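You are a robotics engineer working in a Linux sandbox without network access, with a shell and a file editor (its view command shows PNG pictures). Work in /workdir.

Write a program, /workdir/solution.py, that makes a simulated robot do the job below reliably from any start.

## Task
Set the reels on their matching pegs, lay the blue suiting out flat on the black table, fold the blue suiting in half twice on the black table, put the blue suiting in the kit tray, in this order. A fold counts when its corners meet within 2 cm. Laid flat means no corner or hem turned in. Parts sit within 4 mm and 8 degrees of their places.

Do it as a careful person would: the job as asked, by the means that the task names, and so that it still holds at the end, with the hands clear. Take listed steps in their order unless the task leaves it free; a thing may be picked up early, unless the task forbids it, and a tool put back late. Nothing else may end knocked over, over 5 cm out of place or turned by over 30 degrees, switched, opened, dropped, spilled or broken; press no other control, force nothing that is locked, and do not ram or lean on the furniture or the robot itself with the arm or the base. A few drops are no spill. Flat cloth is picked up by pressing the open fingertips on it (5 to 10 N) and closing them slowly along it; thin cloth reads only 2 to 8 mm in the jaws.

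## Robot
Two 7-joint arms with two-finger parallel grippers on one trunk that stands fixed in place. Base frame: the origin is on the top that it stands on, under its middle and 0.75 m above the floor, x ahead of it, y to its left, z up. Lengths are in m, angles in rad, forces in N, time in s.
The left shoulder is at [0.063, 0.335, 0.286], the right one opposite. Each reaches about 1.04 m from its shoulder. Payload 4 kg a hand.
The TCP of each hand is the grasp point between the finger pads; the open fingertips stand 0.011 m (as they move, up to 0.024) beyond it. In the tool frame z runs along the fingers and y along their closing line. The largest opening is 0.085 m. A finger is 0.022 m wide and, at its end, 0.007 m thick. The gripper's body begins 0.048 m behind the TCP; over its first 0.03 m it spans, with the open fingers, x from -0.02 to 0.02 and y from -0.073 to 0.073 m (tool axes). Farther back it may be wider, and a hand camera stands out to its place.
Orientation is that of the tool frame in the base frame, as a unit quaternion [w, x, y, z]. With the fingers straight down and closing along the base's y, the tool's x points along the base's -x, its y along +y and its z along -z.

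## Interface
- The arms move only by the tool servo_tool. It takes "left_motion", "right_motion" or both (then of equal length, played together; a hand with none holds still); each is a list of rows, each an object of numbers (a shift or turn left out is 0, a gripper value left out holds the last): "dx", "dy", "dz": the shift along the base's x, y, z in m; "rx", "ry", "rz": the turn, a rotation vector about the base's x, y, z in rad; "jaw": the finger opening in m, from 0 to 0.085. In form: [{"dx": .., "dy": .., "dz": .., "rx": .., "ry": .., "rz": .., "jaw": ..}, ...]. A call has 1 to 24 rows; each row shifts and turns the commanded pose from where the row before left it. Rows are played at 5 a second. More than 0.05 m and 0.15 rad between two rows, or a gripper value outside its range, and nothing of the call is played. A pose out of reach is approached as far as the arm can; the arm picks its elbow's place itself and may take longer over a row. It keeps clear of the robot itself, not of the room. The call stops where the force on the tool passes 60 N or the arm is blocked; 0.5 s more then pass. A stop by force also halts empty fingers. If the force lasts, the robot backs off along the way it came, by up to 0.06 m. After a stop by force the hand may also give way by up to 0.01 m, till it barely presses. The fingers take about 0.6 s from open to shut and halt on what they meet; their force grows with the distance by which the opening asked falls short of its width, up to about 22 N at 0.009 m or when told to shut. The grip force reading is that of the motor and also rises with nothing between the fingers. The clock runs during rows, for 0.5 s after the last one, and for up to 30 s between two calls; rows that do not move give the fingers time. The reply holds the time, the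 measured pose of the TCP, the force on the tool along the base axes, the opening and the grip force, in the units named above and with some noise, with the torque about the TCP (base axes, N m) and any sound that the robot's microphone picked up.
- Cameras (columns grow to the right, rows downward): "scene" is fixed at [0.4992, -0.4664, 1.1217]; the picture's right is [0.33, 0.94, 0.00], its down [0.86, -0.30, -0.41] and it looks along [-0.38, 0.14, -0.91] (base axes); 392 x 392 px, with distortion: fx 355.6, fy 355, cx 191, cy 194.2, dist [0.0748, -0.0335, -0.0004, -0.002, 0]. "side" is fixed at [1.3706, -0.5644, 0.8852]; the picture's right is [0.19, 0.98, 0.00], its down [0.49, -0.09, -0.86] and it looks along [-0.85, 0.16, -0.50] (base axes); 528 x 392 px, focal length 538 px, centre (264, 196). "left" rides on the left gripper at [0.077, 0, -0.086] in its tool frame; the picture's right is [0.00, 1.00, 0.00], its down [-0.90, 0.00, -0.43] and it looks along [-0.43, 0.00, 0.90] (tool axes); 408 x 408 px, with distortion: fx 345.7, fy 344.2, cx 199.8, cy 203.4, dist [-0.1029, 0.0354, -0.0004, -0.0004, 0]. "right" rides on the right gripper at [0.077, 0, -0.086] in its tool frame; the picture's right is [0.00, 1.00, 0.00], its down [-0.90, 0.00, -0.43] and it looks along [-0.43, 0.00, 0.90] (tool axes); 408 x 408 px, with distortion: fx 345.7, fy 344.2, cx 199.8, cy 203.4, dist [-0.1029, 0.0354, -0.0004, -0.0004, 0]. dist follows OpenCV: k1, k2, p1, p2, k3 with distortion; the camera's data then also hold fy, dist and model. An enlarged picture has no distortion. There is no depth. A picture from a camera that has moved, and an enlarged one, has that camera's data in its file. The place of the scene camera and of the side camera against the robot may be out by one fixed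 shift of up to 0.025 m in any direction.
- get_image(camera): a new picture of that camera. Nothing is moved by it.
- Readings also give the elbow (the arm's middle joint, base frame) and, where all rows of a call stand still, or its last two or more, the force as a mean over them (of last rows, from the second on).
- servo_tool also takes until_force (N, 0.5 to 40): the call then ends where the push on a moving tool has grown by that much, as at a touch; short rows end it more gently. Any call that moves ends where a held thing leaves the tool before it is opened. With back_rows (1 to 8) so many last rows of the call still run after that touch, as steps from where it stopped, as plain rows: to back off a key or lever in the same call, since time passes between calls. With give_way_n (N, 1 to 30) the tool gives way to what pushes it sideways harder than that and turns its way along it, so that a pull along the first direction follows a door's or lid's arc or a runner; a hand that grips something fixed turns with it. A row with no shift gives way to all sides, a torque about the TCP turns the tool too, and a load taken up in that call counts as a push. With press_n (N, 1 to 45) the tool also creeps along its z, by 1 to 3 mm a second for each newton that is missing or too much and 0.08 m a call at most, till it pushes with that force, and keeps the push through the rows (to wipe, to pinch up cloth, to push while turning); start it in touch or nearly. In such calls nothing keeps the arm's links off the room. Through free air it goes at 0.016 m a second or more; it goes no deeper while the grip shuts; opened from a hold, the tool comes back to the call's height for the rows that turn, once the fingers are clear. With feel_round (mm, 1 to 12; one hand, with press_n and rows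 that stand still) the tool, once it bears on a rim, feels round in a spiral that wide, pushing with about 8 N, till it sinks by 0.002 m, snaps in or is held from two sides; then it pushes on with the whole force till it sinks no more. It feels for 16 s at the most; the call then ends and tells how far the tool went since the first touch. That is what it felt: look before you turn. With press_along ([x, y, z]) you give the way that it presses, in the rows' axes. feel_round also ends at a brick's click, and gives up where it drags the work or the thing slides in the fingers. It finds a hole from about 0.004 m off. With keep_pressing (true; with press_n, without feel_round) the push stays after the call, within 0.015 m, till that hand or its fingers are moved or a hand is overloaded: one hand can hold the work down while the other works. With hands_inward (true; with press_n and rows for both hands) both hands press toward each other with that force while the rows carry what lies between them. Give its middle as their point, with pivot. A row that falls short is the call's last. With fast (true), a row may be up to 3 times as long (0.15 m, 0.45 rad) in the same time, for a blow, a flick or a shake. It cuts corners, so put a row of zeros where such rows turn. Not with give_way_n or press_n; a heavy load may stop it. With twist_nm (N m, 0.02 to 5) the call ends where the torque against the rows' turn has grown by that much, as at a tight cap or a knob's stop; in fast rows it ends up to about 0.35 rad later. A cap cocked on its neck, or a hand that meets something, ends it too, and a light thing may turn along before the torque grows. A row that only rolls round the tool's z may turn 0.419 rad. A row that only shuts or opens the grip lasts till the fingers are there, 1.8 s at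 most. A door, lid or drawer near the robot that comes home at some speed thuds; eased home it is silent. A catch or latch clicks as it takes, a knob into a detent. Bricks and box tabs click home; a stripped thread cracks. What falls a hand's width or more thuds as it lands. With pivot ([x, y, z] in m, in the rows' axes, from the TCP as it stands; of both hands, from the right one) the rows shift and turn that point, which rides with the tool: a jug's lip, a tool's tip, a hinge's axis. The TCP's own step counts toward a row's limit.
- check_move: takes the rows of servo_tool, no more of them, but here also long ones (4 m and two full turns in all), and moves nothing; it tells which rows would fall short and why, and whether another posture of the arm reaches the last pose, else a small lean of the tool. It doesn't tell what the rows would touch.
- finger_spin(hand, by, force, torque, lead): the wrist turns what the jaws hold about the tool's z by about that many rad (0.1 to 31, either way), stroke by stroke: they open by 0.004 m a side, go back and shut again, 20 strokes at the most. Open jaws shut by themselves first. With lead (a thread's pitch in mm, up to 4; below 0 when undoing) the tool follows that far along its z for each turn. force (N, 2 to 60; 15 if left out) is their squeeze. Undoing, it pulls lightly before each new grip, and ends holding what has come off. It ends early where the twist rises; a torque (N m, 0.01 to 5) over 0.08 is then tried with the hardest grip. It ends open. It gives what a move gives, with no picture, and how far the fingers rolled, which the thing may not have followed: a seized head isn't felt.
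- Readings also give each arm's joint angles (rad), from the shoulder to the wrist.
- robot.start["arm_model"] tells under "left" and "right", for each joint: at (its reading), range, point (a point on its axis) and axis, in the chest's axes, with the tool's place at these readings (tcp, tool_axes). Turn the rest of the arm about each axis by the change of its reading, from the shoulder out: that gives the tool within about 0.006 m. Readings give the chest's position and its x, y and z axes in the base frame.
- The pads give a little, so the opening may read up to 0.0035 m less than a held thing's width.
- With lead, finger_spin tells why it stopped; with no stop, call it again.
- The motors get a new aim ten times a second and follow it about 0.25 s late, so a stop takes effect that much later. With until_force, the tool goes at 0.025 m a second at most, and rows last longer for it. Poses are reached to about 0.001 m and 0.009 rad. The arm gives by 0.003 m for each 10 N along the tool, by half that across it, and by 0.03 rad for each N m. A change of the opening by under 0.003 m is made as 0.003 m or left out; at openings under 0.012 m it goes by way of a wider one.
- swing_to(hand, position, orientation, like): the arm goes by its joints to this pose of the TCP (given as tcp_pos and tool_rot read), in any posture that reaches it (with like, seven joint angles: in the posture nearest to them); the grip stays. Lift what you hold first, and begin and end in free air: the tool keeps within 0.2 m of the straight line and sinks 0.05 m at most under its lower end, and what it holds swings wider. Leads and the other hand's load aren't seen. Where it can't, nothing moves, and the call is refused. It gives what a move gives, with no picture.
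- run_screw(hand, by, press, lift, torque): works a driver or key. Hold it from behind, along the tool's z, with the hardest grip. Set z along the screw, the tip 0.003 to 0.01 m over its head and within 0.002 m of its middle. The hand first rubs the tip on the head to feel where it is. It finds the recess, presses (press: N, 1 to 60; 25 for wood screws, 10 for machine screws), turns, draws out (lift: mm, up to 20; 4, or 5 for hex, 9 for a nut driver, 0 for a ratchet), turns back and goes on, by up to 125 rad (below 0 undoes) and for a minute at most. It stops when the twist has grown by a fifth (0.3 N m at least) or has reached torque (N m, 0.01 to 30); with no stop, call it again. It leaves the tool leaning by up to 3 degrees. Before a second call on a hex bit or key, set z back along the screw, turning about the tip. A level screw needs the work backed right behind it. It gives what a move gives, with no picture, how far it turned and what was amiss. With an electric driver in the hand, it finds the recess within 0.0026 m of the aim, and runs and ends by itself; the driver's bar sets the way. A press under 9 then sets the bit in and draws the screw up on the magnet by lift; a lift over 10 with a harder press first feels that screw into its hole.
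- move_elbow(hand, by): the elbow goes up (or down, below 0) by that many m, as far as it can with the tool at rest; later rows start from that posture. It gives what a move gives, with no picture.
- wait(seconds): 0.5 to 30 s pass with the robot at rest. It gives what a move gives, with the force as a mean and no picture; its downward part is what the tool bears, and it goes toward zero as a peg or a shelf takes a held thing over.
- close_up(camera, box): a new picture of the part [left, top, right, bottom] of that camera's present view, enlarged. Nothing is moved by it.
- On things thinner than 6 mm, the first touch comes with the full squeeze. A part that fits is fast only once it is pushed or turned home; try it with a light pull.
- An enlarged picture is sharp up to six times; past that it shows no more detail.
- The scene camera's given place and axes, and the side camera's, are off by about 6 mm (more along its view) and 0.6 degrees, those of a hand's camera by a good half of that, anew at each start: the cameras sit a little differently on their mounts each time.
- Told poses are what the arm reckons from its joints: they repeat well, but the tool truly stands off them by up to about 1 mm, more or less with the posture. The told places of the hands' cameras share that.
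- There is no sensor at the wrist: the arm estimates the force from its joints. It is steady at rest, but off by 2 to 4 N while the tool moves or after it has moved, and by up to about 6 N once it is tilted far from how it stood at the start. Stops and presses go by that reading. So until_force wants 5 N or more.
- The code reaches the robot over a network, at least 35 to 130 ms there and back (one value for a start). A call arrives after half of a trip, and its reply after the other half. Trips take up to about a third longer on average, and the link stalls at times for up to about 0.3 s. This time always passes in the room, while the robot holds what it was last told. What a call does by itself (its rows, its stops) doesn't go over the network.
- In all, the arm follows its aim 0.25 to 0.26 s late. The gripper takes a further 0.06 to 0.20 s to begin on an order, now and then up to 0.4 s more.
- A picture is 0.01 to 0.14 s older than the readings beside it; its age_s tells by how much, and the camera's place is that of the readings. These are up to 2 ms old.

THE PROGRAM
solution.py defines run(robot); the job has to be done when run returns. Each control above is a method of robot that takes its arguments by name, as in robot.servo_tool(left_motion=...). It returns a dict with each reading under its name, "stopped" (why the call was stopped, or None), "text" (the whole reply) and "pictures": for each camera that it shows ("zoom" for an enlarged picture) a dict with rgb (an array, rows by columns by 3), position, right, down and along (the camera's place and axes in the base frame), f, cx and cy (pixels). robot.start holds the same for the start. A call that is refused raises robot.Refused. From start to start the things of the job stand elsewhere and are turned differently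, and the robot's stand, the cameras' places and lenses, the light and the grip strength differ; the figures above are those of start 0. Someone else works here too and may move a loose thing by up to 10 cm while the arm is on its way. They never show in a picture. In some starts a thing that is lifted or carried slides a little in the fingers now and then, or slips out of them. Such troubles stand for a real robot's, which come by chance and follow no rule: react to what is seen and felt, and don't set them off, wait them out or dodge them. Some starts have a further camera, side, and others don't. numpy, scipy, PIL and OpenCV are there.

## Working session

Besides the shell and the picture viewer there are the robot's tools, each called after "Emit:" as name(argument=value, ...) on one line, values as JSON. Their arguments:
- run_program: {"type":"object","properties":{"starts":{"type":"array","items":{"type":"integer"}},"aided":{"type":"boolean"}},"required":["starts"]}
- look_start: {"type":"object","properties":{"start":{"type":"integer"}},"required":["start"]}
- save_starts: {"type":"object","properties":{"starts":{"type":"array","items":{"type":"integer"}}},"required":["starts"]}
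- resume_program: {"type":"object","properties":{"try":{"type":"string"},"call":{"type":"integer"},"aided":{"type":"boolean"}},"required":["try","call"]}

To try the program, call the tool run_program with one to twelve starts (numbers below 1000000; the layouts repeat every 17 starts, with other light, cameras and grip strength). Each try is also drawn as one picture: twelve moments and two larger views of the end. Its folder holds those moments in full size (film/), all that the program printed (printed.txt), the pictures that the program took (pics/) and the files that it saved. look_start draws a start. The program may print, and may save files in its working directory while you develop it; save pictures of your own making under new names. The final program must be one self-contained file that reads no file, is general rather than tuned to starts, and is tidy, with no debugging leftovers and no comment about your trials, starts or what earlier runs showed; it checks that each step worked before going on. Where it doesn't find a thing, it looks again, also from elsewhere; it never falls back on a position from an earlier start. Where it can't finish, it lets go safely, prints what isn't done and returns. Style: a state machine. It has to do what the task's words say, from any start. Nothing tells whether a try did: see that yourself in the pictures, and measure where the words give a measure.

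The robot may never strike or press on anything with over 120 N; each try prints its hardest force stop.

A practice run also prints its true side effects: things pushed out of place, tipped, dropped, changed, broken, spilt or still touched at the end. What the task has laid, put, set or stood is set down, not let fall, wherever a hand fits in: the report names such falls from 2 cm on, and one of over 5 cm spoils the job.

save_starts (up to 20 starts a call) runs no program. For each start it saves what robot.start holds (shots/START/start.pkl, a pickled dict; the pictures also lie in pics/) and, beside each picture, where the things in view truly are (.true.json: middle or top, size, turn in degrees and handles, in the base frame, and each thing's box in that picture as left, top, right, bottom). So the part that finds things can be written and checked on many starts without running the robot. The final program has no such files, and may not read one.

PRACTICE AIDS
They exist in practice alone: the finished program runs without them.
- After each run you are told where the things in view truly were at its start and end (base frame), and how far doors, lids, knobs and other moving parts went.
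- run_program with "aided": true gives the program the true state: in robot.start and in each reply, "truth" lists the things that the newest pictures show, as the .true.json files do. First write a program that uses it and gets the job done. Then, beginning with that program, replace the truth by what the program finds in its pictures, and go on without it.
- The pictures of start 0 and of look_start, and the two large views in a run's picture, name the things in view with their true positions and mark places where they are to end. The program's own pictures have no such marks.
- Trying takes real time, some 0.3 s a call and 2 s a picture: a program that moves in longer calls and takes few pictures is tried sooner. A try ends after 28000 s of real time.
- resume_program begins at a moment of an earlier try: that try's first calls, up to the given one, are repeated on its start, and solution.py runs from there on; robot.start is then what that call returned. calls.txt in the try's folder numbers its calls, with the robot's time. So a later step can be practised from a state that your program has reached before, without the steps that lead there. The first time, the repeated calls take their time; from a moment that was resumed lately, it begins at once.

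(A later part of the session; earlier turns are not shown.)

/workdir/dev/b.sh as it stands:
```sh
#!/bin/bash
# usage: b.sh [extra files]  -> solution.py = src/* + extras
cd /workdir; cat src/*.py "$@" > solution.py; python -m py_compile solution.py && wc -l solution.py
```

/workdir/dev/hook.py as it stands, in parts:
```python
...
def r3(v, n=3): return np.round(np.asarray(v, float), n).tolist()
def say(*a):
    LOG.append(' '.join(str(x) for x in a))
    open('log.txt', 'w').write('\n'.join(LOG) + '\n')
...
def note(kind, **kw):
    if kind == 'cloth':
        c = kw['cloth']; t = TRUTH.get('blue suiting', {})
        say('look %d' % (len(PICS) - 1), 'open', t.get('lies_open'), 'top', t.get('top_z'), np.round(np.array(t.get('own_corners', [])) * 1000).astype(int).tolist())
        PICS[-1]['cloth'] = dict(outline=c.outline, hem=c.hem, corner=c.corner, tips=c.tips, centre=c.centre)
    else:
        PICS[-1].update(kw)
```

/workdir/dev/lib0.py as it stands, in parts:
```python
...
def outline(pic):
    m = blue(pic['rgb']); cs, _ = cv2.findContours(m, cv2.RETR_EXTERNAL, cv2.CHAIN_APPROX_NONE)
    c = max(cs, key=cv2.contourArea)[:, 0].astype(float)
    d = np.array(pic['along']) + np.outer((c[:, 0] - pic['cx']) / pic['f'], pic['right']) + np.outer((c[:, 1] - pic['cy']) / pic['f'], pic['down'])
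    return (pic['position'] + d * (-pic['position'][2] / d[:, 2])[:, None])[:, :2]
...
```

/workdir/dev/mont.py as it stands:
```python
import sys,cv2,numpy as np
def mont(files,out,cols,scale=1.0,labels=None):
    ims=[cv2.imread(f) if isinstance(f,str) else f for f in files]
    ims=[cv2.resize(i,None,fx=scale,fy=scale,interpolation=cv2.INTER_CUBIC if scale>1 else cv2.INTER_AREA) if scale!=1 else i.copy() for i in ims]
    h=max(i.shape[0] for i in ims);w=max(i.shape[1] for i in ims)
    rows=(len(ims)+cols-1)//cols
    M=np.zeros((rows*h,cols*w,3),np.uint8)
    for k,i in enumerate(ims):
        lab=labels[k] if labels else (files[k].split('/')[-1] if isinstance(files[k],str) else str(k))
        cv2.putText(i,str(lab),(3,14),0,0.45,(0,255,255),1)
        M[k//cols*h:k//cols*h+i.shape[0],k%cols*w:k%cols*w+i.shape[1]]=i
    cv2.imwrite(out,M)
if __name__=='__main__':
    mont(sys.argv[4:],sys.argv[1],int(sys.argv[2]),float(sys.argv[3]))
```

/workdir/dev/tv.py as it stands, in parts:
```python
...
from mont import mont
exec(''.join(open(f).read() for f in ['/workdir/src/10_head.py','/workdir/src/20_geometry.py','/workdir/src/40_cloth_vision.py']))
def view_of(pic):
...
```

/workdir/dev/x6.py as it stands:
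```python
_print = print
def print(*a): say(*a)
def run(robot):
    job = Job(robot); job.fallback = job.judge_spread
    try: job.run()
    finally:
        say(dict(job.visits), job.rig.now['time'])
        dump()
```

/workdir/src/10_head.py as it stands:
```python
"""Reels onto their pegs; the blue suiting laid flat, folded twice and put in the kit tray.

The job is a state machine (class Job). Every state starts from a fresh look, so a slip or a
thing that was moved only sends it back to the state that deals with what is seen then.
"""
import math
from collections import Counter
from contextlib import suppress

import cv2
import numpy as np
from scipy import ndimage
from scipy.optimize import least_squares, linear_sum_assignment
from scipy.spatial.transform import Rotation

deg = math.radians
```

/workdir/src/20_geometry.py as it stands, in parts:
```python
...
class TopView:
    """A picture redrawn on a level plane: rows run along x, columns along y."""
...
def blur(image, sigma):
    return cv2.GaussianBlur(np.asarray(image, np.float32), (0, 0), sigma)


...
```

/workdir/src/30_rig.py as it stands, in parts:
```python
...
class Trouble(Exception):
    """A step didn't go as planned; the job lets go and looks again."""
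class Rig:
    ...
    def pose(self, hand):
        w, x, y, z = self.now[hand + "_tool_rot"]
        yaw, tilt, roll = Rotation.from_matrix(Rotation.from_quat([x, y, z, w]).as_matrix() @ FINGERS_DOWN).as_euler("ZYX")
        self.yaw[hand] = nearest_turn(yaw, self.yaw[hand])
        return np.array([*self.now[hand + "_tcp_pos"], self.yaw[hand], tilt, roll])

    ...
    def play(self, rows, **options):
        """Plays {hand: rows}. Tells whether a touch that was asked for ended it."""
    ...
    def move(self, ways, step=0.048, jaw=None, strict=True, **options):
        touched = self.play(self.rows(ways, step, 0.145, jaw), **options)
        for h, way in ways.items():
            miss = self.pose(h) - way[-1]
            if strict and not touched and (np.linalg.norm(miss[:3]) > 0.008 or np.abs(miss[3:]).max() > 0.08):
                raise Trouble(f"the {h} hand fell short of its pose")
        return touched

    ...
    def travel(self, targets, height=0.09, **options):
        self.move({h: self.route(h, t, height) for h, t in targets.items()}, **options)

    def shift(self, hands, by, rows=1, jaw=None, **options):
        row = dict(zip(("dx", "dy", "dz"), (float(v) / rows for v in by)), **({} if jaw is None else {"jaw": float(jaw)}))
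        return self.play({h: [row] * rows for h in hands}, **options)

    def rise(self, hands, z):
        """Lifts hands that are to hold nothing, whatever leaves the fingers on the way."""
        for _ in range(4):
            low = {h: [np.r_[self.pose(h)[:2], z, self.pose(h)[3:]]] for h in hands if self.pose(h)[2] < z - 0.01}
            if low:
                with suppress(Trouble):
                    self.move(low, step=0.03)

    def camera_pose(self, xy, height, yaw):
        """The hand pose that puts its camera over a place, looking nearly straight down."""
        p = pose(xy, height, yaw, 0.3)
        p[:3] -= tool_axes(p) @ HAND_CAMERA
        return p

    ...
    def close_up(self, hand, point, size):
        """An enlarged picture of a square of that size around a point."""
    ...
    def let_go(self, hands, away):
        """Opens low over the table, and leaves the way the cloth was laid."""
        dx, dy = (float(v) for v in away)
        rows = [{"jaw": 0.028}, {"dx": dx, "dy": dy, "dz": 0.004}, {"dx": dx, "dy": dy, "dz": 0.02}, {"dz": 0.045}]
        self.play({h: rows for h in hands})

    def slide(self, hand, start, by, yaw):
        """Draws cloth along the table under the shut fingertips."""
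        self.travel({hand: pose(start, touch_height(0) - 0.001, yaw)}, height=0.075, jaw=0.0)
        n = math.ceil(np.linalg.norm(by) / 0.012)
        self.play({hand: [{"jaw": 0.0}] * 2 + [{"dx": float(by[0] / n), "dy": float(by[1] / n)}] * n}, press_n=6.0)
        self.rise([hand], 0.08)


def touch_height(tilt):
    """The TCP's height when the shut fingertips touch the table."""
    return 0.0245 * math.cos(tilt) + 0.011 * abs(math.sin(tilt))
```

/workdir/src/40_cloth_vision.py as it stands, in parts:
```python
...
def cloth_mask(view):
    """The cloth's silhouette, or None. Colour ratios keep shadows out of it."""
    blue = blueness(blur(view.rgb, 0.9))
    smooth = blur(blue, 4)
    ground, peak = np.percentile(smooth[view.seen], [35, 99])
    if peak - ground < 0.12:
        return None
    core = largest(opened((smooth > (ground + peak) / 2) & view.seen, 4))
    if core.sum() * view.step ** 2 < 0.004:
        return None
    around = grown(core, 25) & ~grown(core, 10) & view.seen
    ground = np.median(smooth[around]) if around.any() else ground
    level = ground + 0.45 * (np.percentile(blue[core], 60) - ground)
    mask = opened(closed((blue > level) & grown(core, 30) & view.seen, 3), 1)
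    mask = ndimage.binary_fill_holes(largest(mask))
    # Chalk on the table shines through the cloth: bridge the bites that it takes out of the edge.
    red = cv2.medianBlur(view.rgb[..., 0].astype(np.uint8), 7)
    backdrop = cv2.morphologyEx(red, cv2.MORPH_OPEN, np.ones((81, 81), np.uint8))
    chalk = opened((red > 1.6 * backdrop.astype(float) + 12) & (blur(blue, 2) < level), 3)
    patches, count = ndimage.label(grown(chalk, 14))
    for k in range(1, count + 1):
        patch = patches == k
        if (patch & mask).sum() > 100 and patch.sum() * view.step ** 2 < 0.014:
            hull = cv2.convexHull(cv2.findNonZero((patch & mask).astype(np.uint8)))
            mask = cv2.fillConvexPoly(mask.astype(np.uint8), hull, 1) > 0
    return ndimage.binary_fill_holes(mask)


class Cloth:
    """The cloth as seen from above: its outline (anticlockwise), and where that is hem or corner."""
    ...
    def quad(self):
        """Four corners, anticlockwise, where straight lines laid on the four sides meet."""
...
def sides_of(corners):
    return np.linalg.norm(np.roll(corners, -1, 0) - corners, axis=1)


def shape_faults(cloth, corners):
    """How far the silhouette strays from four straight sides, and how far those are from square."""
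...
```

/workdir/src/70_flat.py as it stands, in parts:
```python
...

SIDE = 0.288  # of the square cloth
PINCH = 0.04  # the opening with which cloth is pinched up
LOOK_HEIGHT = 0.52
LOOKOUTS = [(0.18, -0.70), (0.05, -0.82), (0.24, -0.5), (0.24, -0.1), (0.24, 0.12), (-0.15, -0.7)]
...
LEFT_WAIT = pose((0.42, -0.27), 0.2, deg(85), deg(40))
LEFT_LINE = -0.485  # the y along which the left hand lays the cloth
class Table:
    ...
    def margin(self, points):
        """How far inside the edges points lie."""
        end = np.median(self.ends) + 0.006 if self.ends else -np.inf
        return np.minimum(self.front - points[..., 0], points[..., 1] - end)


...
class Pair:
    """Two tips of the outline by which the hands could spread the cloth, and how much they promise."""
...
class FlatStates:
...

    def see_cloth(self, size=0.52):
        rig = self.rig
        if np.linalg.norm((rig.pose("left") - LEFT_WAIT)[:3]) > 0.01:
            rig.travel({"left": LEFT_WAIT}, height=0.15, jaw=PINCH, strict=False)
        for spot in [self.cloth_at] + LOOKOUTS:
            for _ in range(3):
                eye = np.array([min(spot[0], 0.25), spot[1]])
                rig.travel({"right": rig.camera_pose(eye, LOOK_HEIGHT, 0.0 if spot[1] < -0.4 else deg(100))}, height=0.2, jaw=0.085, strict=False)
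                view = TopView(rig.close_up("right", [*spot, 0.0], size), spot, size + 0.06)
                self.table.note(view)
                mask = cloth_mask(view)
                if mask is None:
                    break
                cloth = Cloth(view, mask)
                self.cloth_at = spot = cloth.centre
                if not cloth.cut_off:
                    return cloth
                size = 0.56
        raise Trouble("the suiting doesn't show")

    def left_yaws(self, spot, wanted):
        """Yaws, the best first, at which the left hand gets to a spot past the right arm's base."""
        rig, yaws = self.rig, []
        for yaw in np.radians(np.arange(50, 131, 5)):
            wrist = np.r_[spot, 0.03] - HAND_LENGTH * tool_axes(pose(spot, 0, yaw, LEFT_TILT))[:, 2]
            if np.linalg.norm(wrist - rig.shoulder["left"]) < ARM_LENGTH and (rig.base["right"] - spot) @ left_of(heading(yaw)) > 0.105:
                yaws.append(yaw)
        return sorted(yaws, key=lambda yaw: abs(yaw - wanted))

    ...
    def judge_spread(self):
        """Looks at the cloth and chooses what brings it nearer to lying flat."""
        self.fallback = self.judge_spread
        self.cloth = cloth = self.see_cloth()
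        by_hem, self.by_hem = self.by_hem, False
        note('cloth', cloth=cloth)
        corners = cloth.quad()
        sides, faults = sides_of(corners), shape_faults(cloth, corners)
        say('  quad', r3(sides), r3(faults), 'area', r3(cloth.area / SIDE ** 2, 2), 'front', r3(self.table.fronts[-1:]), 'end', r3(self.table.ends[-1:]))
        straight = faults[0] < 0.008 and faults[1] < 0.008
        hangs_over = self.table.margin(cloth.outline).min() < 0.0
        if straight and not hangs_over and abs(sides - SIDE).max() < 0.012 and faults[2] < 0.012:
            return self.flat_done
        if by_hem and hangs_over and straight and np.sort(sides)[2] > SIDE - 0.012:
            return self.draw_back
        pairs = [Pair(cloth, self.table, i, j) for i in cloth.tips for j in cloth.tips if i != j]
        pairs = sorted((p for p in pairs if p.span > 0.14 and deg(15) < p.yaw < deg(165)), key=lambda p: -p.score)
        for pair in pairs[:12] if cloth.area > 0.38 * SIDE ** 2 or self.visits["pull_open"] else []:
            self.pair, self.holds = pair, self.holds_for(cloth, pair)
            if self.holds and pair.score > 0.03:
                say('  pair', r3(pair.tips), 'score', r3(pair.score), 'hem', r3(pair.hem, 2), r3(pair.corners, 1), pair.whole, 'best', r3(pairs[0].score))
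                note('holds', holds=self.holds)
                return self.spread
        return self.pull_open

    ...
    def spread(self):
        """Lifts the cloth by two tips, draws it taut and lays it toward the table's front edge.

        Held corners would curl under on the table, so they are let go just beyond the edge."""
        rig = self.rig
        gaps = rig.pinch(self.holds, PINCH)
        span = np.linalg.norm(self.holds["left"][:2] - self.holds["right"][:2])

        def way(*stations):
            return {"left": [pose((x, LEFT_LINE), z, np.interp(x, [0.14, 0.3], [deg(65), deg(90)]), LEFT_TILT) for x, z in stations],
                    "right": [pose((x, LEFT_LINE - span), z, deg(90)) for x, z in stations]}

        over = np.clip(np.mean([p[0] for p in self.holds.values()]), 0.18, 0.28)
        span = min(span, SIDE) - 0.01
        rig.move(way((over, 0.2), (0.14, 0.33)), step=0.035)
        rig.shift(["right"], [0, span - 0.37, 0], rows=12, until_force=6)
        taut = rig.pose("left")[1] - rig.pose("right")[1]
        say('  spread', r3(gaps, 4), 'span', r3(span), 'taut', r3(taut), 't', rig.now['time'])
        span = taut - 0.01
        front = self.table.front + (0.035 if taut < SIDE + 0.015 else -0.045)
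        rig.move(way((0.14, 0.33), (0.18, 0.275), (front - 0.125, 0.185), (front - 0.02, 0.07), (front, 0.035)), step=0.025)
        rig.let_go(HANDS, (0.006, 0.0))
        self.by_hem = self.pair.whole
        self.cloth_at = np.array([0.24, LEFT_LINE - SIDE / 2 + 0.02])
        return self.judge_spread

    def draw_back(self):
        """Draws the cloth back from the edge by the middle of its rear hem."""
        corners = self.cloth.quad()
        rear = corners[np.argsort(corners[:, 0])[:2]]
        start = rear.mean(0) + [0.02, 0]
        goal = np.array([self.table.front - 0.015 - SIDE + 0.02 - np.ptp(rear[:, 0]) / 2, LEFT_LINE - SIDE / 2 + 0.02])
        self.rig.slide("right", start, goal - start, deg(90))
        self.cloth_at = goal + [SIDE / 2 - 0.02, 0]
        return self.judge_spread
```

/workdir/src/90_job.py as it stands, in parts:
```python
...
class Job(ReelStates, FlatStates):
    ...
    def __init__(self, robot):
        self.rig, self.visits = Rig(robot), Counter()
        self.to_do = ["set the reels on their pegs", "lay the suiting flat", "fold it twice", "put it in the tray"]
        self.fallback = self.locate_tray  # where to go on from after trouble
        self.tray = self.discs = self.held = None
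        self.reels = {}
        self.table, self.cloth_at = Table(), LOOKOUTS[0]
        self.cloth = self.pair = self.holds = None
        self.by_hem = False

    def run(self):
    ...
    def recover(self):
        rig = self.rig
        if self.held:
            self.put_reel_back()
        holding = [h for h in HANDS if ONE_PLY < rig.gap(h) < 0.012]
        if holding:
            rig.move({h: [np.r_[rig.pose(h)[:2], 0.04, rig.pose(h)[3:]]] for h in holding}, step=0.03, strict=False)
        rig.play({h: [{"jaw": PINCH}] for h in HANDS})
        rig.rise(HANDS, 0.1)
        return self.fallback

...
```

```bash
cd /workdir && python - <<'E'
import re
p='src/70_flat.py'; s=open(p).read()
s=s.replace("SIDE = 0.288  # of the square cloth","SIDE = 0.297  # of the square cloth")
a=s.index("    def see_cloth(self"); b=s.index("    def left_yaws(")
s=s[:a]+'''    def view_cloth(self, spot, size=0.52, yaw=0.0):
        """The cloth as the right hand's camera sees it from over a spot, or None."""
        rig = self.rig
        eye = np.array([min(spot[0], 0.25), spot[1]])
        rig.travel({"right": rig.camera_pose(eye, LOOK_HEIGHT, yaw)}, height=0.2, jaw=0.085, strict=False)
        view = TopView(rig.close_up("right", [*spot, 0.0], size), spot, size + 0.06)
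        self.table.note(view)
        mask = cloth_mask(view)
        return None if mask is None else Cloth(view, mask)

    def see_cloth(self, size=0.5):
        rig = self.rig
        if np.linalg.norm((rig.pose("left") - LEFT_WAIT)[:3]) > 0.01:
            rig.travel({"left": LEFT_WAIT}, height=0.15, jaw=PINCH, strict=False)
        for spot in [self.cloth_at] + LOOKOUTS:
            for _ in range(3):
                cloth = self.view_cloth(spot, size, 0.0 if spot[1] < -0.4 else deg(100))
                size = 0.56
                if cloth is None:
                    break
                self.cloth_at = spot = cloth.centre
                if not cloth.cut_off:
                    return cloth
        raise Trouble("the suiting doesn't show")

'''+s[b:]
a=s.index("        by_hem, self.by_hem"); b=s.index("        pairs = [Pair(")
s=s[:a]+'''        note('cloth', cloth=cloth)
        corners = cloth.quad()
        sides, faults = sides_of(corners), shape_faults(cloth, corners)
        say('  quad', r3(sides), r3(faults), 'area', r3(cloth.area / SIDE ** 2, 3), 'margin', r3(self.table.margin(cloth.outline).min()))
        hangs_over = self.table.margin(cloth.outline).min() < -0.006
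        if faults[0] < 0.011 and faults[1] < 0.008 and not hangs_over and sides.min() > 0.283 and cloth.area > 0.965 * SIDE ** 2:
            return self.flat_done
'''+s[b:]
a=s.index("        over = np.clip(")
s=s[:a]+'''        over = np.clip(np.mean([p[0] for p in self.holds.values()]), 0.18, 0.28)
        span = min(span, SIDE) - 0.01
        rig.move(way((over, 0.2), (0.14, 0.33)), step=0.035)
        rig.shift(["right"], [0, span - (0.272 if self.pair.whole else 0.37), 0], rows=8, until_force=5.5)
        taut = rig.pose("left")[1] - rig.pose("right")[1]
        say('  spread', r3(gaps, 4), 'span', r3(span), 'taut', r3(taut), 't', rig.now['time'])
        span = taut - 0.008
        front = self.table.front + (0.03 if taut < SIDE + 0.015 else -0.055)
        rig.move(way((0.135, 0.305), (0.19, 0.268), (front - 0.125, 0.185), (front - 0.02, 0.07), (front, 0.032)), step=0.025)
        rig.let_go(["right"], (0.004, 0.0))
        self.cloth_at = np.array([0.24, LEFT_LINE - SIDE / 2 + 0.02])
        return self.draw_back

    def draw_back(self):
        """The right hand pins the cloth before the left lets go, so it can't slide off, and draws it back."""
        rig = self.rig
        cloth = self.view_cloth(self.cloth_at)
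        if cloth is None:
            raise Trouble("the suiting doesn't show")
        note('cloth', cloth=cloth)
        middle = cloth.outline[np.abs(cloth.outline[:, 1] - cloth.centre[1]) < 0.02]
        start = np.array([middle[:, 0].min() + 0.022, cloth.centre[1]])
        rear = [i for i in cloth.tips if cloth.corner[i] > 0.5 and cloth.outline[i, 0] < start[0] + 0.02]
        square = len(rear) == 2 and np.ptp(cloth.outline[rear, 1]) > SIDE - 0.02
        if square:
            by = [self.table.front - 0.012 - SIDE - cloth.outline[rear, 0].max(), LEFT_LINE + 0.02 - cloth.outline[rear, 1].max()]
        else:
            by = [min(self.table.front - 0.01 - rig.pose("left")[0], 0.0), 0.0]
        say('  back', square, r3(by))
        rig.pin("right", start, deg(90))
        rig.let_go(["left"], (0.004, 0.0))
        rig.slide("right", by)
        self.cloth_at = cloth.centre + by
        return self.judge_spread
'''
s=s.replace("cloth.area > 0.38 * SIDE ** 2","cloth.area > 0.38 * SIDE ** 2")
open(p,'w').write(s)
p='src/30_rig.py'; s=open(p).read()
a=s.index("    def slide(self"); b=s.index("def touch_height")
s=s[:a]+'''    def pin(self, hand, spot, yaw):
        """Presses the shut fingertips on the table."""
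        self.travel({hand: pose(spot, touch_height(0) - 0.001, yaw)}, height=0.075, jaw=0.0)
        self.play({hand: [{"jaw": 0.0}] * 2}, press_n=6.0)

    def slide(self, hand, by):
        """Draws pinned cloth along the table, and lifts off."""
        n = max(1, math.ceil(np.linalg.norm(by) / 0.012))
        self.play({hand: [{"dx": float(by[0] / n), "dy": float(by[1] / n)}] * n}, press_n=6.0)
        self.rise([hand], 0.08)


'''+s[b:]
open(p,'w').write(s)
p='src/40_cloth_vision.py'; s=open(p).read()
s=s.replace("    smooth = blur(blue, 4)\n","    smooth = blur(blue, 4)\n    if view.seen.mean() < 0.1:\n        return None\n")
open(p,'w').write(s)
p='src/90_job.py'; s=open(p).read()
s=s.replace("        self.by_hem = False\n","")
a=s.index("        if holding:"); b=s.index("        rig.play({h: [{\"jaw\": PINCH}]")
s=s[:a]+'''        if holding:
            rig.move({h: [np.r_[0.3, np.clip(rig.pose(h)[1] + 0.1, -0.65, -0.45), 0.04, rig.pose(h)[3:]]] for h in holding}, step=0.03, strict=False)
'''+s[b:]
open(p,'w').write(s)
E
dev/b.sh dev/hook.py dev/x6.py
```

```text
1105 solution.py
```

Emit:
run_program(starts=[2,5,6,7,9,10,13,15], aided=true)

```text
start 2: the program ran to its end; ended at 76 s after 32 calls; force stops 0; side effects: none; picture: runs/031_start2/film.png
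truly, at the start (base frame, m): kit tray middle [0.221, -0.154, 0.02], turned 89.0 degrees; cream thread reel middle [0.292, -0.105, 0.031], turned 89.0 degrees; teal thread reel middle [0.283, -0.21, 0.031], turned 89.0 degrees; orange thread reel middle [0.201, -0.196, 0.031], turned 89.0 degrees; purple thread reel middle [0.21, -0.098, 0.031], turned 89.0 degrees; blue suiting middle [0.09, -0.758, 0.013], its own corners [[0.03, -0.821, 0.004], [0.01, -0.695, 0.014], [0.05, -0.722, 0.02], [0.215, -0.829, 0.0]], 32% lying open; black table top [-0.057, -0.129, 0.0], turned 90.0 degrees; kit tray top [0.252, -0.155, 0.005], turned 89.0 degrees
truly, at the end (base frame, m): kit tray middle [0.221, -0.154, 0.02], turned 89.0 degrees; cream thread reel middle [0.292, -0.105, 0.031], turned 89.0 degrees; teal thread reel middle [0.283, -0.21, 0.031], turned 89.0 degrees; orange thread reel middle [0.201, -0.196, 0.031], turned 89.0 degrees; purple thread reel middle [0.21, -0.098, 0.031], turned 89.0 degrees; blue suiting middle [0.196, -0.592, 0.001], its own corners [[0.07, -0.754, 0.007], [0.36, -0.721, 0.001], [0.331, -0.437, 0.0], [0.037, -0.464, 0.0]], 98% lying open; black table top [-0.057, -0.129, 0.0], turned 90.0 degrees; kit tray top [0.252, -0.155, 0.005], turned 89.0 degrees

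start 5: the program ran to its end; ended at 121 s after 51 calls; force stops 0; side effects: none; picture: runs/031_start5/film.png
truly, at the start (base frame, m): kit tray middle [0.237, -0.074, 0.02], turned 9.0 degrees; cream thread reel middle [0.297, -0.135, 0.031], turned 9.0 degrees; teal thread reel middle [0.193, -0.144, 0.031], turned 9.0 degrees; orange thread reel middle [0.192, -0.061, 0.031], turned 9.0 degrees; purple thread reel middle [0.29, -0.053, 0.031], turned 9.0 degrees; blue suiting middle [0.078, -0.795, 0.015], its own corners [[-0.015, -0.844, 0.019], [0.003, -0.724, 0.018], [0.042, -0.719, 0.0], [0.184, -0.871, 0.0]], 29% lying open; black table top [-0.057, -0.128, 0.0], turned 90.0 degrees; kit tray top [0.242, -0.104, 0.005], turned 9.0 degrees
truly, at the end (base frame, m): kit tray middle [0.237, -0.074, 0.02], turned 9.0 degrees; cream thread reel middle [0.297, -0.135, 0.031], turned 9.0 degrees; teal thread reel middle [0.193, -0.144, 0.031], turned 9.0 degrees; orange thread reel middle [0.192, -0.061, 0.031], turned 9.0 degrees; purple thread reel middle [0.29, -0.053, 0.031], turned 9.0 degrees; blue suiting middle [0.21, -0.606, 0.001], its own corners [[0.07, -0.758, 0.0], [0.364, -0.744, 0.001], [0.354, -0.457, 0.002], [0.063, -0.468, 0.001]], 99% lying open; black table top [-0.057, -0.128, 0.0], turned 90.0 degrees; kit tray top [0.242, -0.104, 0.005], turned 9.0 degrees

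start 6: the program ran to its end; ended at 123 s after 51 calls; force stops 0; side effects: none; picture: runs/031_start6/film.png
truly, at the start (base frame, m): kit tray middle [0.183, -0.093, 0.02], turned 179.0 degrees; cream thread reel middle [0.134, -0.022, 0.031], turned 179.0 degrees; teal thread reel middle [0.239, -0.032, 0.031], turned 179.0 degrees; orange thread reel middle [0.224, -0.114, 0.031], turned 179.0 degrees; purple thread reel middle [0.126, -0.104, 0.031], turned 179.0 degrees; blue suiting middle [0.062, -0.809, 0.013], its own corners [[-0.023, -0.846, 0.0], [0.011, -0.722, 0.0], [0.031, -0.721, 0.002], [0.159, -0.913, 0.0]], 33% lying open; black table top [-0.057, -0.228, 0.0], turned 90.0 degrees; kit tray top [0.183, -0.063, 0.005], turned 179.0 degrees
truly, at the end (base frame, m): kit tray middle [0.183, -0.093, 0.02], turned 179.0 degrees; cream thread reel middle [0.134, -0.022, 0.031], turned 179.0 degrees; teal thread reel middle [0.239, -0.032, 0.031], turned 179.0 degrees; orange thread reel middle [0.224, -0.114, 0.031], turned 179.0 degrees; purple thread reel middle [0.126, -0.104, 0.031], turned 179.0 degrees; blue suiting middle [0.201, -0.6, 0.001], its own corners [[0.061, -0.754, 0.002], [0.357, -0.736, 0.0], [0.345, -0.449, 0.0], [0.052, -0.467, 0.0]], 98% lying open; black table top [-0.057, -0.228, 0.0], turned 90.0 degrees; kit tray top [0.183, -0.063, 0.005], turned 179.0 degrees

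start 7: the program ran to its end; ended at 82 s after 34 calls; force stops 0; side effects: none; picture: runs/031_start7/film.png
truly, at the start (base frame, m): kit tray middle [0.19, -0.018, 0.02], turned -174.0 degrees; cream thread reel middle [0.133, 0.046, 0.031], turned -174.0 degrees; teal thread reel middle [0.238, 0.05, 0.031], turned -174.0 degrees; orange thread reel middle [0.234, -0.033, 0.031], turned -174.0 degrees; purple thread reel middle [0.136, -0.036, 0.031], turned -174.0 degrees; blue suiting middle [0.013, -0.764, 0.014], its own corners [[-0.054, -0.803, 0.0], [-0.077, -0.708, 0.022], [-0.045, -0.712, 0.002], [0.139, -0.829, 0.0]], 29% lying open; black table top [-0.057, -0.128, 0.0], turned 90.0 degrees; kit tray top [0.187, 0.012, 0.005], turned -174.0 degrees
truly, at the end (base frame, m): kit tray middle [0.19, -0.018, 0.02], turned -174.0 degrees; cream thread reel middle [0.133, 0.046, 0.031], turned -174.0 degrees; teal thread reel middle [0.238, 0.05, 0.031], turned -174.0 degrees; orange thread reel middle [0.234, -0.033, 0.031], turned -174.0 degrees; purple thread reel middle [0.136, -0.036, 0.031], turned -174.0 degrees; blue suiting middle [0.197, -0.594, 0.001], its own corners [[0.065, -0.754, 0.003], [0.355, -0.721, 0.0], [0.331, -0.445, 0.006], [0.045, -0.463, 0.008]], 98% lying open; black table top [-0.057, -0.128, 0.0], turned 90.0 degrees; kit tray top [0.187, 0.012, 0.005], turned -174.0 degrees

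start 9: the program ran to its end; ended at 389 s after 191 calls; force stops 1, the hardest at 60 N; side effects: none; picture: runs/031_start9/film.png
truly, at the start (base frame, m): kit tray middle [0.235, -0.069, 0.02], turned -8.0 degrees; cream thread reel middle [0.274, -0.146, 0.031], turned -8.0 degrees; teal thread reel middle [0.171, -0.122, 0.031], turned -8.0 degrees; orange thread reel middle [0.196, -0.043, 0.031], turned -8.0 degrees; purple thread reel middle [0.292, -0.065, 0.031], turned -8.0 degrees; blue suiting middle [0.091, -0.721, 0.015], its own corners [[0.005, -0.743, 0.01], [0.025, -0.647, 0.023], [0.046, -0.659, 0.004], [0.211, -0.792, 0.0]], 28% lying open; black table top [-0.057, -0.129, 0.0], turned 90.0 degrees; kit tray top [0.231, -0.099, 0.005], turned -8.0 degrees
truly, at the end (base frame, m): kit tray middle [0.235, -0.069, 0.02], turned -8.0 degrees; cream thread reel middle [0.274, -0.146, 0.031], turned -8.0 degrees; teal thread reel middle [0.171, -0.122, 0.031], turned -8.0 degrees; orange thread reel middle [0.196, -0.043, 0.031], turned -8.0 degrees; purple thread reel middle [0.292, -0.065, 0.031], turned -8.0 degrees; blue suiting middle [0.199, -0.595, 0.001], its own corners [[0.063, -0.751, 0.0], [0.352, -0.73, 0.0], [0.338, -0.444, 0.0], [0.049, -0.462, 0.0]], 100% lying open; black table top [-0.057, -0.129, 0.0], turned 90.0 degrees; kit tray top [0.231, -0.099, 0.005], turned -8.0 degrees

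start 10: the program ran to its end; ended at 352 s after 219 calls; force stops 0; side effects: suiting blue on the floor; picture: runs/031_start10/film.png
truly, at the start (base frame, m): kit tray middle [0.232, -0.001, 0.02], turned 5.0 degrees; cream thread reel middle [0.289, -0.066, 0.031], turned 5.0 degrees; teal thread reel middle [0.183, -0.068, 0.031], turned 5.0 degrees; orange thread reel middle [0.189, 0.015, 0.031], turned 5.0 degrees; purple thread reel middle [0.287, 0.016, 0.031], turned 5.0 degrees; blue suiting middle [0.02, -0.748, 0.014], its own corners [[-0.062, -0.771, 0.0], [-0.028, -0.649, 0.0], [-0.01, -0.704, 0.012], [0.107, -0.856, 0.0]], 30% lying open; black table top [-0.057, -0.129, 0.0], turned 90.0 degrees; kit tray top [0.235, -0.032, 0.005], turned 5.0 degrees
truly, at the end (base frame, m): kit tray middle [0.232, -0.001, 0.02], turned 5.0 degrees; cream thread reel middle [0.289, -0.066, 0.031], turned 5.0 degrees; teal thread reel middle [0.183, -0.068, 0.031], turned 5.0 degrees; orange thread reel middle [0.189, 0.015, 0.031], turned 5.0 degrees; purple thread reel middle [0.287, 0.016, 0.031], turned 5.0 degrees; blue suiting middle [0.347, -0.497, -0.742], its own corners [[0.462, -0.453, -0.748], [0.346, -0.624, -0.749], [0.252, -0.58, -0.747], [0.325, -0.338, -0.75]], 43% lying open; black table top [-0.057, -0.129, 0.0], turned 90.0 degrees; kit tray top [0.235, -0.032, 0.005], turned 5.0 degrees

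start 13: the program ran to its end; ended at 219 s after 115 calls; force stops 0; side effects: suiting blue on the floor; picture: runs/031_start13/film.png
truly, at the start (base frame, m): kit tray middle [0.204, -0.096, 0.02], turned -172.0 degrees; cream thread reel middle [0.144, -0.034, 0.031], turned -172.0 degrees; teal thread reel middle [0.249, -0.027, 0.031], turned -172.0 degrees; orange thread reel middle [0.248, -0.11, 0.031], turned -172.0 degrees; purple thread reel middle [0.15, -0.116, 0.031], turned -172.0 degrees; blue suiting middle [0.029, -0.827, 0.015], its own corners [[-0.064, -0.821, 0.001], [0.007, -0.726, 0.0], [0.001, -0.757, 0.011], [0.103, -0.94, -0.003]], 28% lying open; black table top [-0.057, -0.129, 0.0], turned 90.0 degrees; kit tray top [0.2, -0.066, 0.005], turned -172.0 degrees
truly, at the end (base frame, m): kit tray middle [0.204, -0.096, 0.02], turned -172.0 degrees; cream thread reel middle [0.144, -0.034, 0.031], turned -172.0 degrees; teal thread reel middle [0.249, -0.027, 0.031], turned -172.0 degrees; orange thread reel middle [0.248, -0.11, 0.031], turned -172.0 degrees; purple thread reel middle [0.15, -0.116, 0.031], turned -172.0 degrees; blue suiting middle [0.382, -0.446, -0.74], its own corners [[0.271, -0.497, -0.748], [0.394, -0.509, -0.75], [0.335, -0.46, -0.744], [0.447, -0.329, -0.745]], 33% lying open; black table top [-0.057, -0.129, 0.0], turned 90.0 degrees; kit tray top [0.2, -0.066, 0.005], turned -172.0 degrees

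start 15: the program ran to its end; ended at 412 s after 234 calls; force stops 0; side effects: suiting blue on the floor; picture: runs/031_start15/film.png
truly, at the start (base frame, m): kit tray middle [0.219, -0.066, 0.02], turned 11.0 degrees; cream thread reel middle [0.281, -0.125, 0.031], turned 11.0 degrees; teal thread reel middle [0.177, -0.137, 0.031], turned 11.0 degrees; orange thread reel middle [0.174, -0.054, 0.031], turned 11.0 degrees; purple thread reel middle [0.272, -0.044, 0.031], turned 11.0 degrees; blue suiting middle [0.103, -0.827, 0.013], its own corners [[0.011, -0.819, 0.0], [0.063, -0.729, 0.0], [0.069, -0.783, 0.008], [0.19, -0.947, -0.003]], 32% lying open; black table top [-0.057, -0.128, 0.0], turned 90.0 degrees; kit tray top [0.225, -0.096, 0.005], turned 11.0 degrees
truly, at the end (base frame, m): kit tray middle [0.219, -0.066, 0.02], turned 11.0 degrees; cream thread reel middle [0.281, -0.125, 0.031], turned 11.0 degrees; teal thread reel middle [0.177, -0.137, 0.031], turned 11.0 degrees; orange thread reel middle [0.174, -0.054, 0.031], turned 11.0 degrees; purple thread reel middle [0.272, -0.044, 0.031], turned 11.0 degrees; blue suiting middle [0.345, -0.607, -0.743], its own corners [[0.47, -0.519, -0.75], [0.389, -0.706, -0.75], [0.18, -0.689, -0.746], [0.374, -0.476, -0.75]], 55% lying open; black table top [-0.057, -0.128, 0.0], turned 90.0 degrees; kit tray top [0.225, -0.096, 0.005], turned 11.0 degrees
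```

```bash
cd /workdir; for s in 10 13 15 9; do echo "== $s"; grep -v -E "quad|doesn't show|near the robot" runs/031_start$s/log.txt | cut -c1-130 | head -40; done; python dev/tc.py 9 0.8 031 9,10,13,15
```

```text
== 10
look 1 open 0.3 top 0.046 [[-62, -771, 0], [-28, -649, 0], [-10, -704, 12], [107, -856, 0]]
  pull [0.0019]
look 2 open 0.95 top 0.017 [[376, -718, 0], [101, -738, 0], [65, -452, 1], [343, -430, 0]]
  pair [[0.071, -0.452], [0.105, -0.735]] score 0.517 hem 0.94 [1.0, 1.0] True best 0.517
  spread [0.0016, 0.0019] span 0.23 taut 0.246 t 50.1
look 3 open 0.77 top 0.015 [[198, -750, 3], [409, -715, -104], [381, -480, 1], [174, -456, 0]]
  back True [-0.139, -0.009]
look 4 open 0.99 top 0.01 [[66, -758, 3], [357, -721, 1], [326, -437, 0], [37, -466, 0]]
  pair [[0.323, -0.438], [0.353, -0.719]] score 0.511 hem 0.94 [1.0, 1.0] True best 0.516
spread: stopped in row 7 (left hand): the held thing left the tool; the commanded pose is now the measured one
look 5 open 0.27 top 0.036 [[196, -782, 0], [327, -641, 0], [154, -621, 0], [138, -673, 0]]
  pull [0.0058]
look 6 open 0.51 top 0.025 [[217, -453, 7], [300, -704, 0], [120, -625, 4], [316, -504, 0]]
  pair [[0.347, -0.426], [0.345, -0.686]] score 0.373 hem 0.64 [0.6, 0.9] False best 0.394
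  spread [0.0026, 0.0019] span 0.221 taut 0.262 t 149.3
look 7 open 0.13 top 0.024 [[328, -524, 15], [402, -570, -222], [386, -711, -58], [385, -512, -3]]
  back False [-0.04, 0.0]
look 16 open 0.43 top -0.72 [[462, -453, -748], [346, -624, -749], [252, -580, -747], [325, -338, -750]]
pull_open: the right hand fell short of its pose
look 25 open 0.43 top -0.72 [[462, -453, -748], [346, -624, -749], [252, -580, -747], [325, -338, -750]]
pull_open: the right hand fell short of its pose
look 34 open 0.43 top -0.72 [[462, -453, -748], [346, -624, -749], [252, -580, -747], [325, -338, -750]]
pull_open: the right hand fell short of its pose
look 43 open 0.43 top -0.72 [[462, -453, -748], [346, -624, -749], [252, -580, -747], [325, -338, -750]]
pull_open: the right hand fell short of its pose
look 52 open 0.43 top -0.72 [[462, -453, -748], [346, -624, -749], [252, -580, -747], [325, -338, -750]]
pull_open: the right hand fell short of its pose
look 61 open 0.43 top -0.72 [[462, -453, -748], [346, -624, -749], [252, -580, -747], [325, -338, -750]]
pull_open: the right hand fell short of its pose
look 70 open 0.43 top -0.72 [[462, -453, -748], [346, -624, -749], [252, -580, -747], [325, -338, -750]]
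pull_open: the right hand fell short of its pose
not done: set the reels on their pegs; lay the suiting flat; fold it twice; put it in the tray
{'judge_spread': 13, 'pull_open': 9, 'spread': 3, 'draw_back': 2, 'recover': 8} 352.3
== 13
look 1 open 0.28 top 0.05 [[-64, -821, 1], [7, -726, 0], [1, -757, 11], [103, -940, -3]]
  pull [0.0014]
look 2 open 0.55 top 0.042 [[304, -722, 0], [132, -676, 0], [113, -555, 13], [296, -490, 2]]
  pair [[0.363, -0.512], [0.301, -0.719]] score 0.363 hem 0.95 [0.0, 1.0] False best 0.363
spread: the pinch took no cloth
look 3 open 0.56 top 0.041 [[376, -637, 0], [169, -662, 0], [117, -565, 7], [266, -449, 2]]
  pair [[0.331, -0.438], [0.373, -0.635]] score 0.263 hem 0.8 [0.0, 0.0] False best 0.353
spread: the pinch took no cloth
look 4 open 0.56 top 0.041 [[393, -624, -7], [186, -664, 0], [123, -554, 10], [281, -442, 1]]
  pair [[0.267, -0.379], [0.386, -0.62]] score 0.203 hem 0.33 [0.2, 0.0] False best 0.368
spread: the pinch took no cloth
look 5 open 0.49 top 0.039 [[372, -552, 0], [251, -643, 0], [117, -542, 10], [261, -413, 2]]
  pair [[0.114, -0.537], [0.288, -0.621]] score 0.271 hem 0.61 [1.0, 0.0] False best 0.344
  spread [0.0022, 0.0079] span 0.137 taut 0.275 t 117.9
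look 6 open 0.75 top 0.026 [[265, -807, 0], [417, -734, -103], [403, -505, 18], [141, -558, 2]]
  back False [-0.04, 0.0]
look 7 open 0.8 top 0.022 [[243, -803, 0], [393, -733, -84], [380, -466, 7], [105, -559, 2]]
  pair [[0.103, -0.555], [0.213, -0.808]] score 0.484 hem 0.88 [1.0, 1.0] True best 0.484
  spread [0.0014, 0.0014] span 0.223 taut 0.266 t 161.9
judge_spread: stopped in row 3 (left hand): the arm was blocked (arm near the other arm); the commanded pose is now the measured o
judge_spread: stopped in row 3 (left hand): the arm was blocked (arm near the other arm); the commanded pose is now the measured o
judge_spread: stopped in row 3 (left hand): the arm was blocked (arm near the other arm); the commanded pose is now the measured o
judge_spread: stopped in row 3 (left hand): the arm was blocked (arm near the other arm); the commanded pose is now the measured o
judge_spread: stopped in row 3 (left hand): the arm was blocked (arm near the other arm); the commanded pose is now the measured o
not done: set the reels on their pegs; lay the suiting flat; fold it twice; put it in the tray
{'judge_spread': 13, 'pull_open': 1, 'spread': 5, 'recover': 10, 'draw_back': 2} 219.0
== 15
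look 0 open 0.32 top 0.049 [[11, -819, 0], [63, -729, 0], [69, -783, 8], [190, -947, -3]]
  pull [0.002]
look 1 open 0.75 top 0.031 [[396, -703, -9], [161, -715, 0], [89, -486, 0], [300, -497, 0]]
  pair [[0.085, -0.486], [0.159, -0.716]] score 0.32 hem 0.68 [0.8, 1.0] False best 0.321
spread: stopped in row 5 (left hand): the held thing left the tool; the commanded pose is now the measured one
look 2 open 0.3 top 0.045 [[182, -789, 11], [282, -655, 15], [160, -634, 1], [183, -720, 0]]
  pull [0.002]
look 3 open 0.34 top 0.031 [[226, -446, 2], [266, -652, 13], [230, -523, 0], [291, -557, 1]]
  pair [[0.345, -0.455], [0.3, -0.685]] score 0.293 hem 0.61 [0.1, 0.6] False best 0.293
  spread [0.0033, 0.0029] span 0.19 taut 0.247 t 106.3
look 4 open 0.4 top 0.028 [[356, -479, 14], [416, -644, -89], [214, -639, 0], [328, -466, 0]]
  back False [-0.041, 0.0]
not done: set the reels on their pegs; lay the suiting flat; fold it twice; put it in the tray
{'judge_spread': 13, 'pull_open': 2, 'spread': 2, 'recover': 9, 'draw_back': 1} 411.9
== 9
look 0 open 0.28 top 0.052 [[5, -743, 10], [25, -647, 23], [46, -659, 4], [211, -792, 0]]
  pull [0.002]
look 1 open 0.68 top 0.043 [[272, -696, 43], [179, -750, 0], [65, -494, 1], [338, -445, 0]]
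  pair [[0.066, -0.496], [0.177, -0.746]] score 0.46 hem 0.93 [1.0, 0.3] False best 0.46
spread: the pinch took no cloth
look 2 open 0.6 top 0.031 [[360, -624, 31], [312, -670, 0], [87, -550, 3], [307, -373, 0]]
  pair [[0.087, -0.548], [0.309, -0.666]] score 0.41 hem 0.88 [1.0, 0.1] False best 0.439
  spread [0.0015, 0.0075] span 0.201 taut 0.215 t 71.6
look 3 open 0.62 top 0.02 [[211, -742, 7], [441, -679, -90], [382, -499, 1], [184, -495, 0]]
  back False [-0.04, 0.0]
look 4 open 0.69 top 0.018 [[177, -737, 10], [427, -669, -61], [396, -448, -43], [143, -498, 0]]
  pair [[0.143, -0.499], [0.175, -0.743]] score 0.386 hem 0.77 [0.9, 0.6] False best 0.386
  spread [0.0013, 0.002] span 0.201 taut 0.247 t 116.5
look 5 open 0.77 top 0.019 [[389, -715, -89], [227, -716, 0], [145, -488, 2], [375, -477, 4]]
  back False [-0.04, 0.0]
look 6 open 0.87 top 0.017 [[394, -725, -52], [196, -715, 0], [106, -486, 2], [398, -449, -4]]
  pair [[0.109, -0.487], [0.147, -0.723]] score 0.39 hem 0.9 [1.0, 0.1] False best 0.39
  spread [0.0015, 0.002] span 0.186 taut 0.197 t 159.4
look 7 open 0.73 top 0.022 [[210, -734, 0], [425, -711, -78], [376, -474, 3], [170, -472, 0]]
  back False [-0.04, 0.0]
look 8 open 0.76 top 0.018 [[200, -726, 0], [383, -728, -60], [395, -449, -46], [139, -477, 0]]
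  pair [[0.137, -0.479], [0.184, -0.744]] score 0.464 hem 0.85 [1.0, 1.0] True best 0.464
  spread [0.002, 0.0075] span 0.224 taut 0.242 t 204.0
look 9 open 0.73 top 0.021 [[427, -679, -68], [230, -763, 13], [174, -477, 1], [388, -473, 4]]
  back True [-0.169, 0.015]
draw_back: stopped in row 18 (right hand): the force on the tool passed its limit at 60 N (the readings are from after the stop); 
look 10 open 0.68 top 0.024 [[415, -604, -72], [281, -753, 13], [134, -507, 1], [297, -446, 1]]
  pair [[0.133, -0.508], [0.277, -0.751]] score 0.499 hem 0.94 [1.0, 0.8] True best 0.499
  spread [0.002, 0.002] span 0.226 taut 0.246 t 250.7
look 11 open 0.79 top 0.019 [[180, -757, 12], [403, -721, -83], [377, -486, 7], [168, -476, 0]]
  back False [-0.04, 0.0]
look 12 open 0.9 top 0.02 [[146, -757, 14], [391, -726, -52], [392, -450, -27], [137, -476, 0]]
  pair [[0.135, -0.479], [0.142, -0.758]] score 0.448 hem 0.92 [0.0, 1.0] False best 0.448
  spread [0.002, 0.002] span 0.235 taut 0.25 t 292.5
look 13 open 0.71 top 0.022 [[424, -726, -53], [196, -725, 11], [208, -433, 5], [377, -484, 12]]
  back True [-0.148, -0.03]
look 14 open 0.98 top 0.011 [[350, -751, 0], [61, -755, 9], [54, -466, 6], [347, -469, 0]]
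  pair [[0.053, -0.466], [0.061, -0.754]] score 0.519 hem 0.94 [1.0, 1.0] True best 0.519
  spread [0.002, 0.002] span 0.234 taut 0.257 t 336.8
look 15 open 0.81 top 0.015 [[184, -764, 0], [420, -727, -78], [375, -481, 6], [162, -475, 0]]
```

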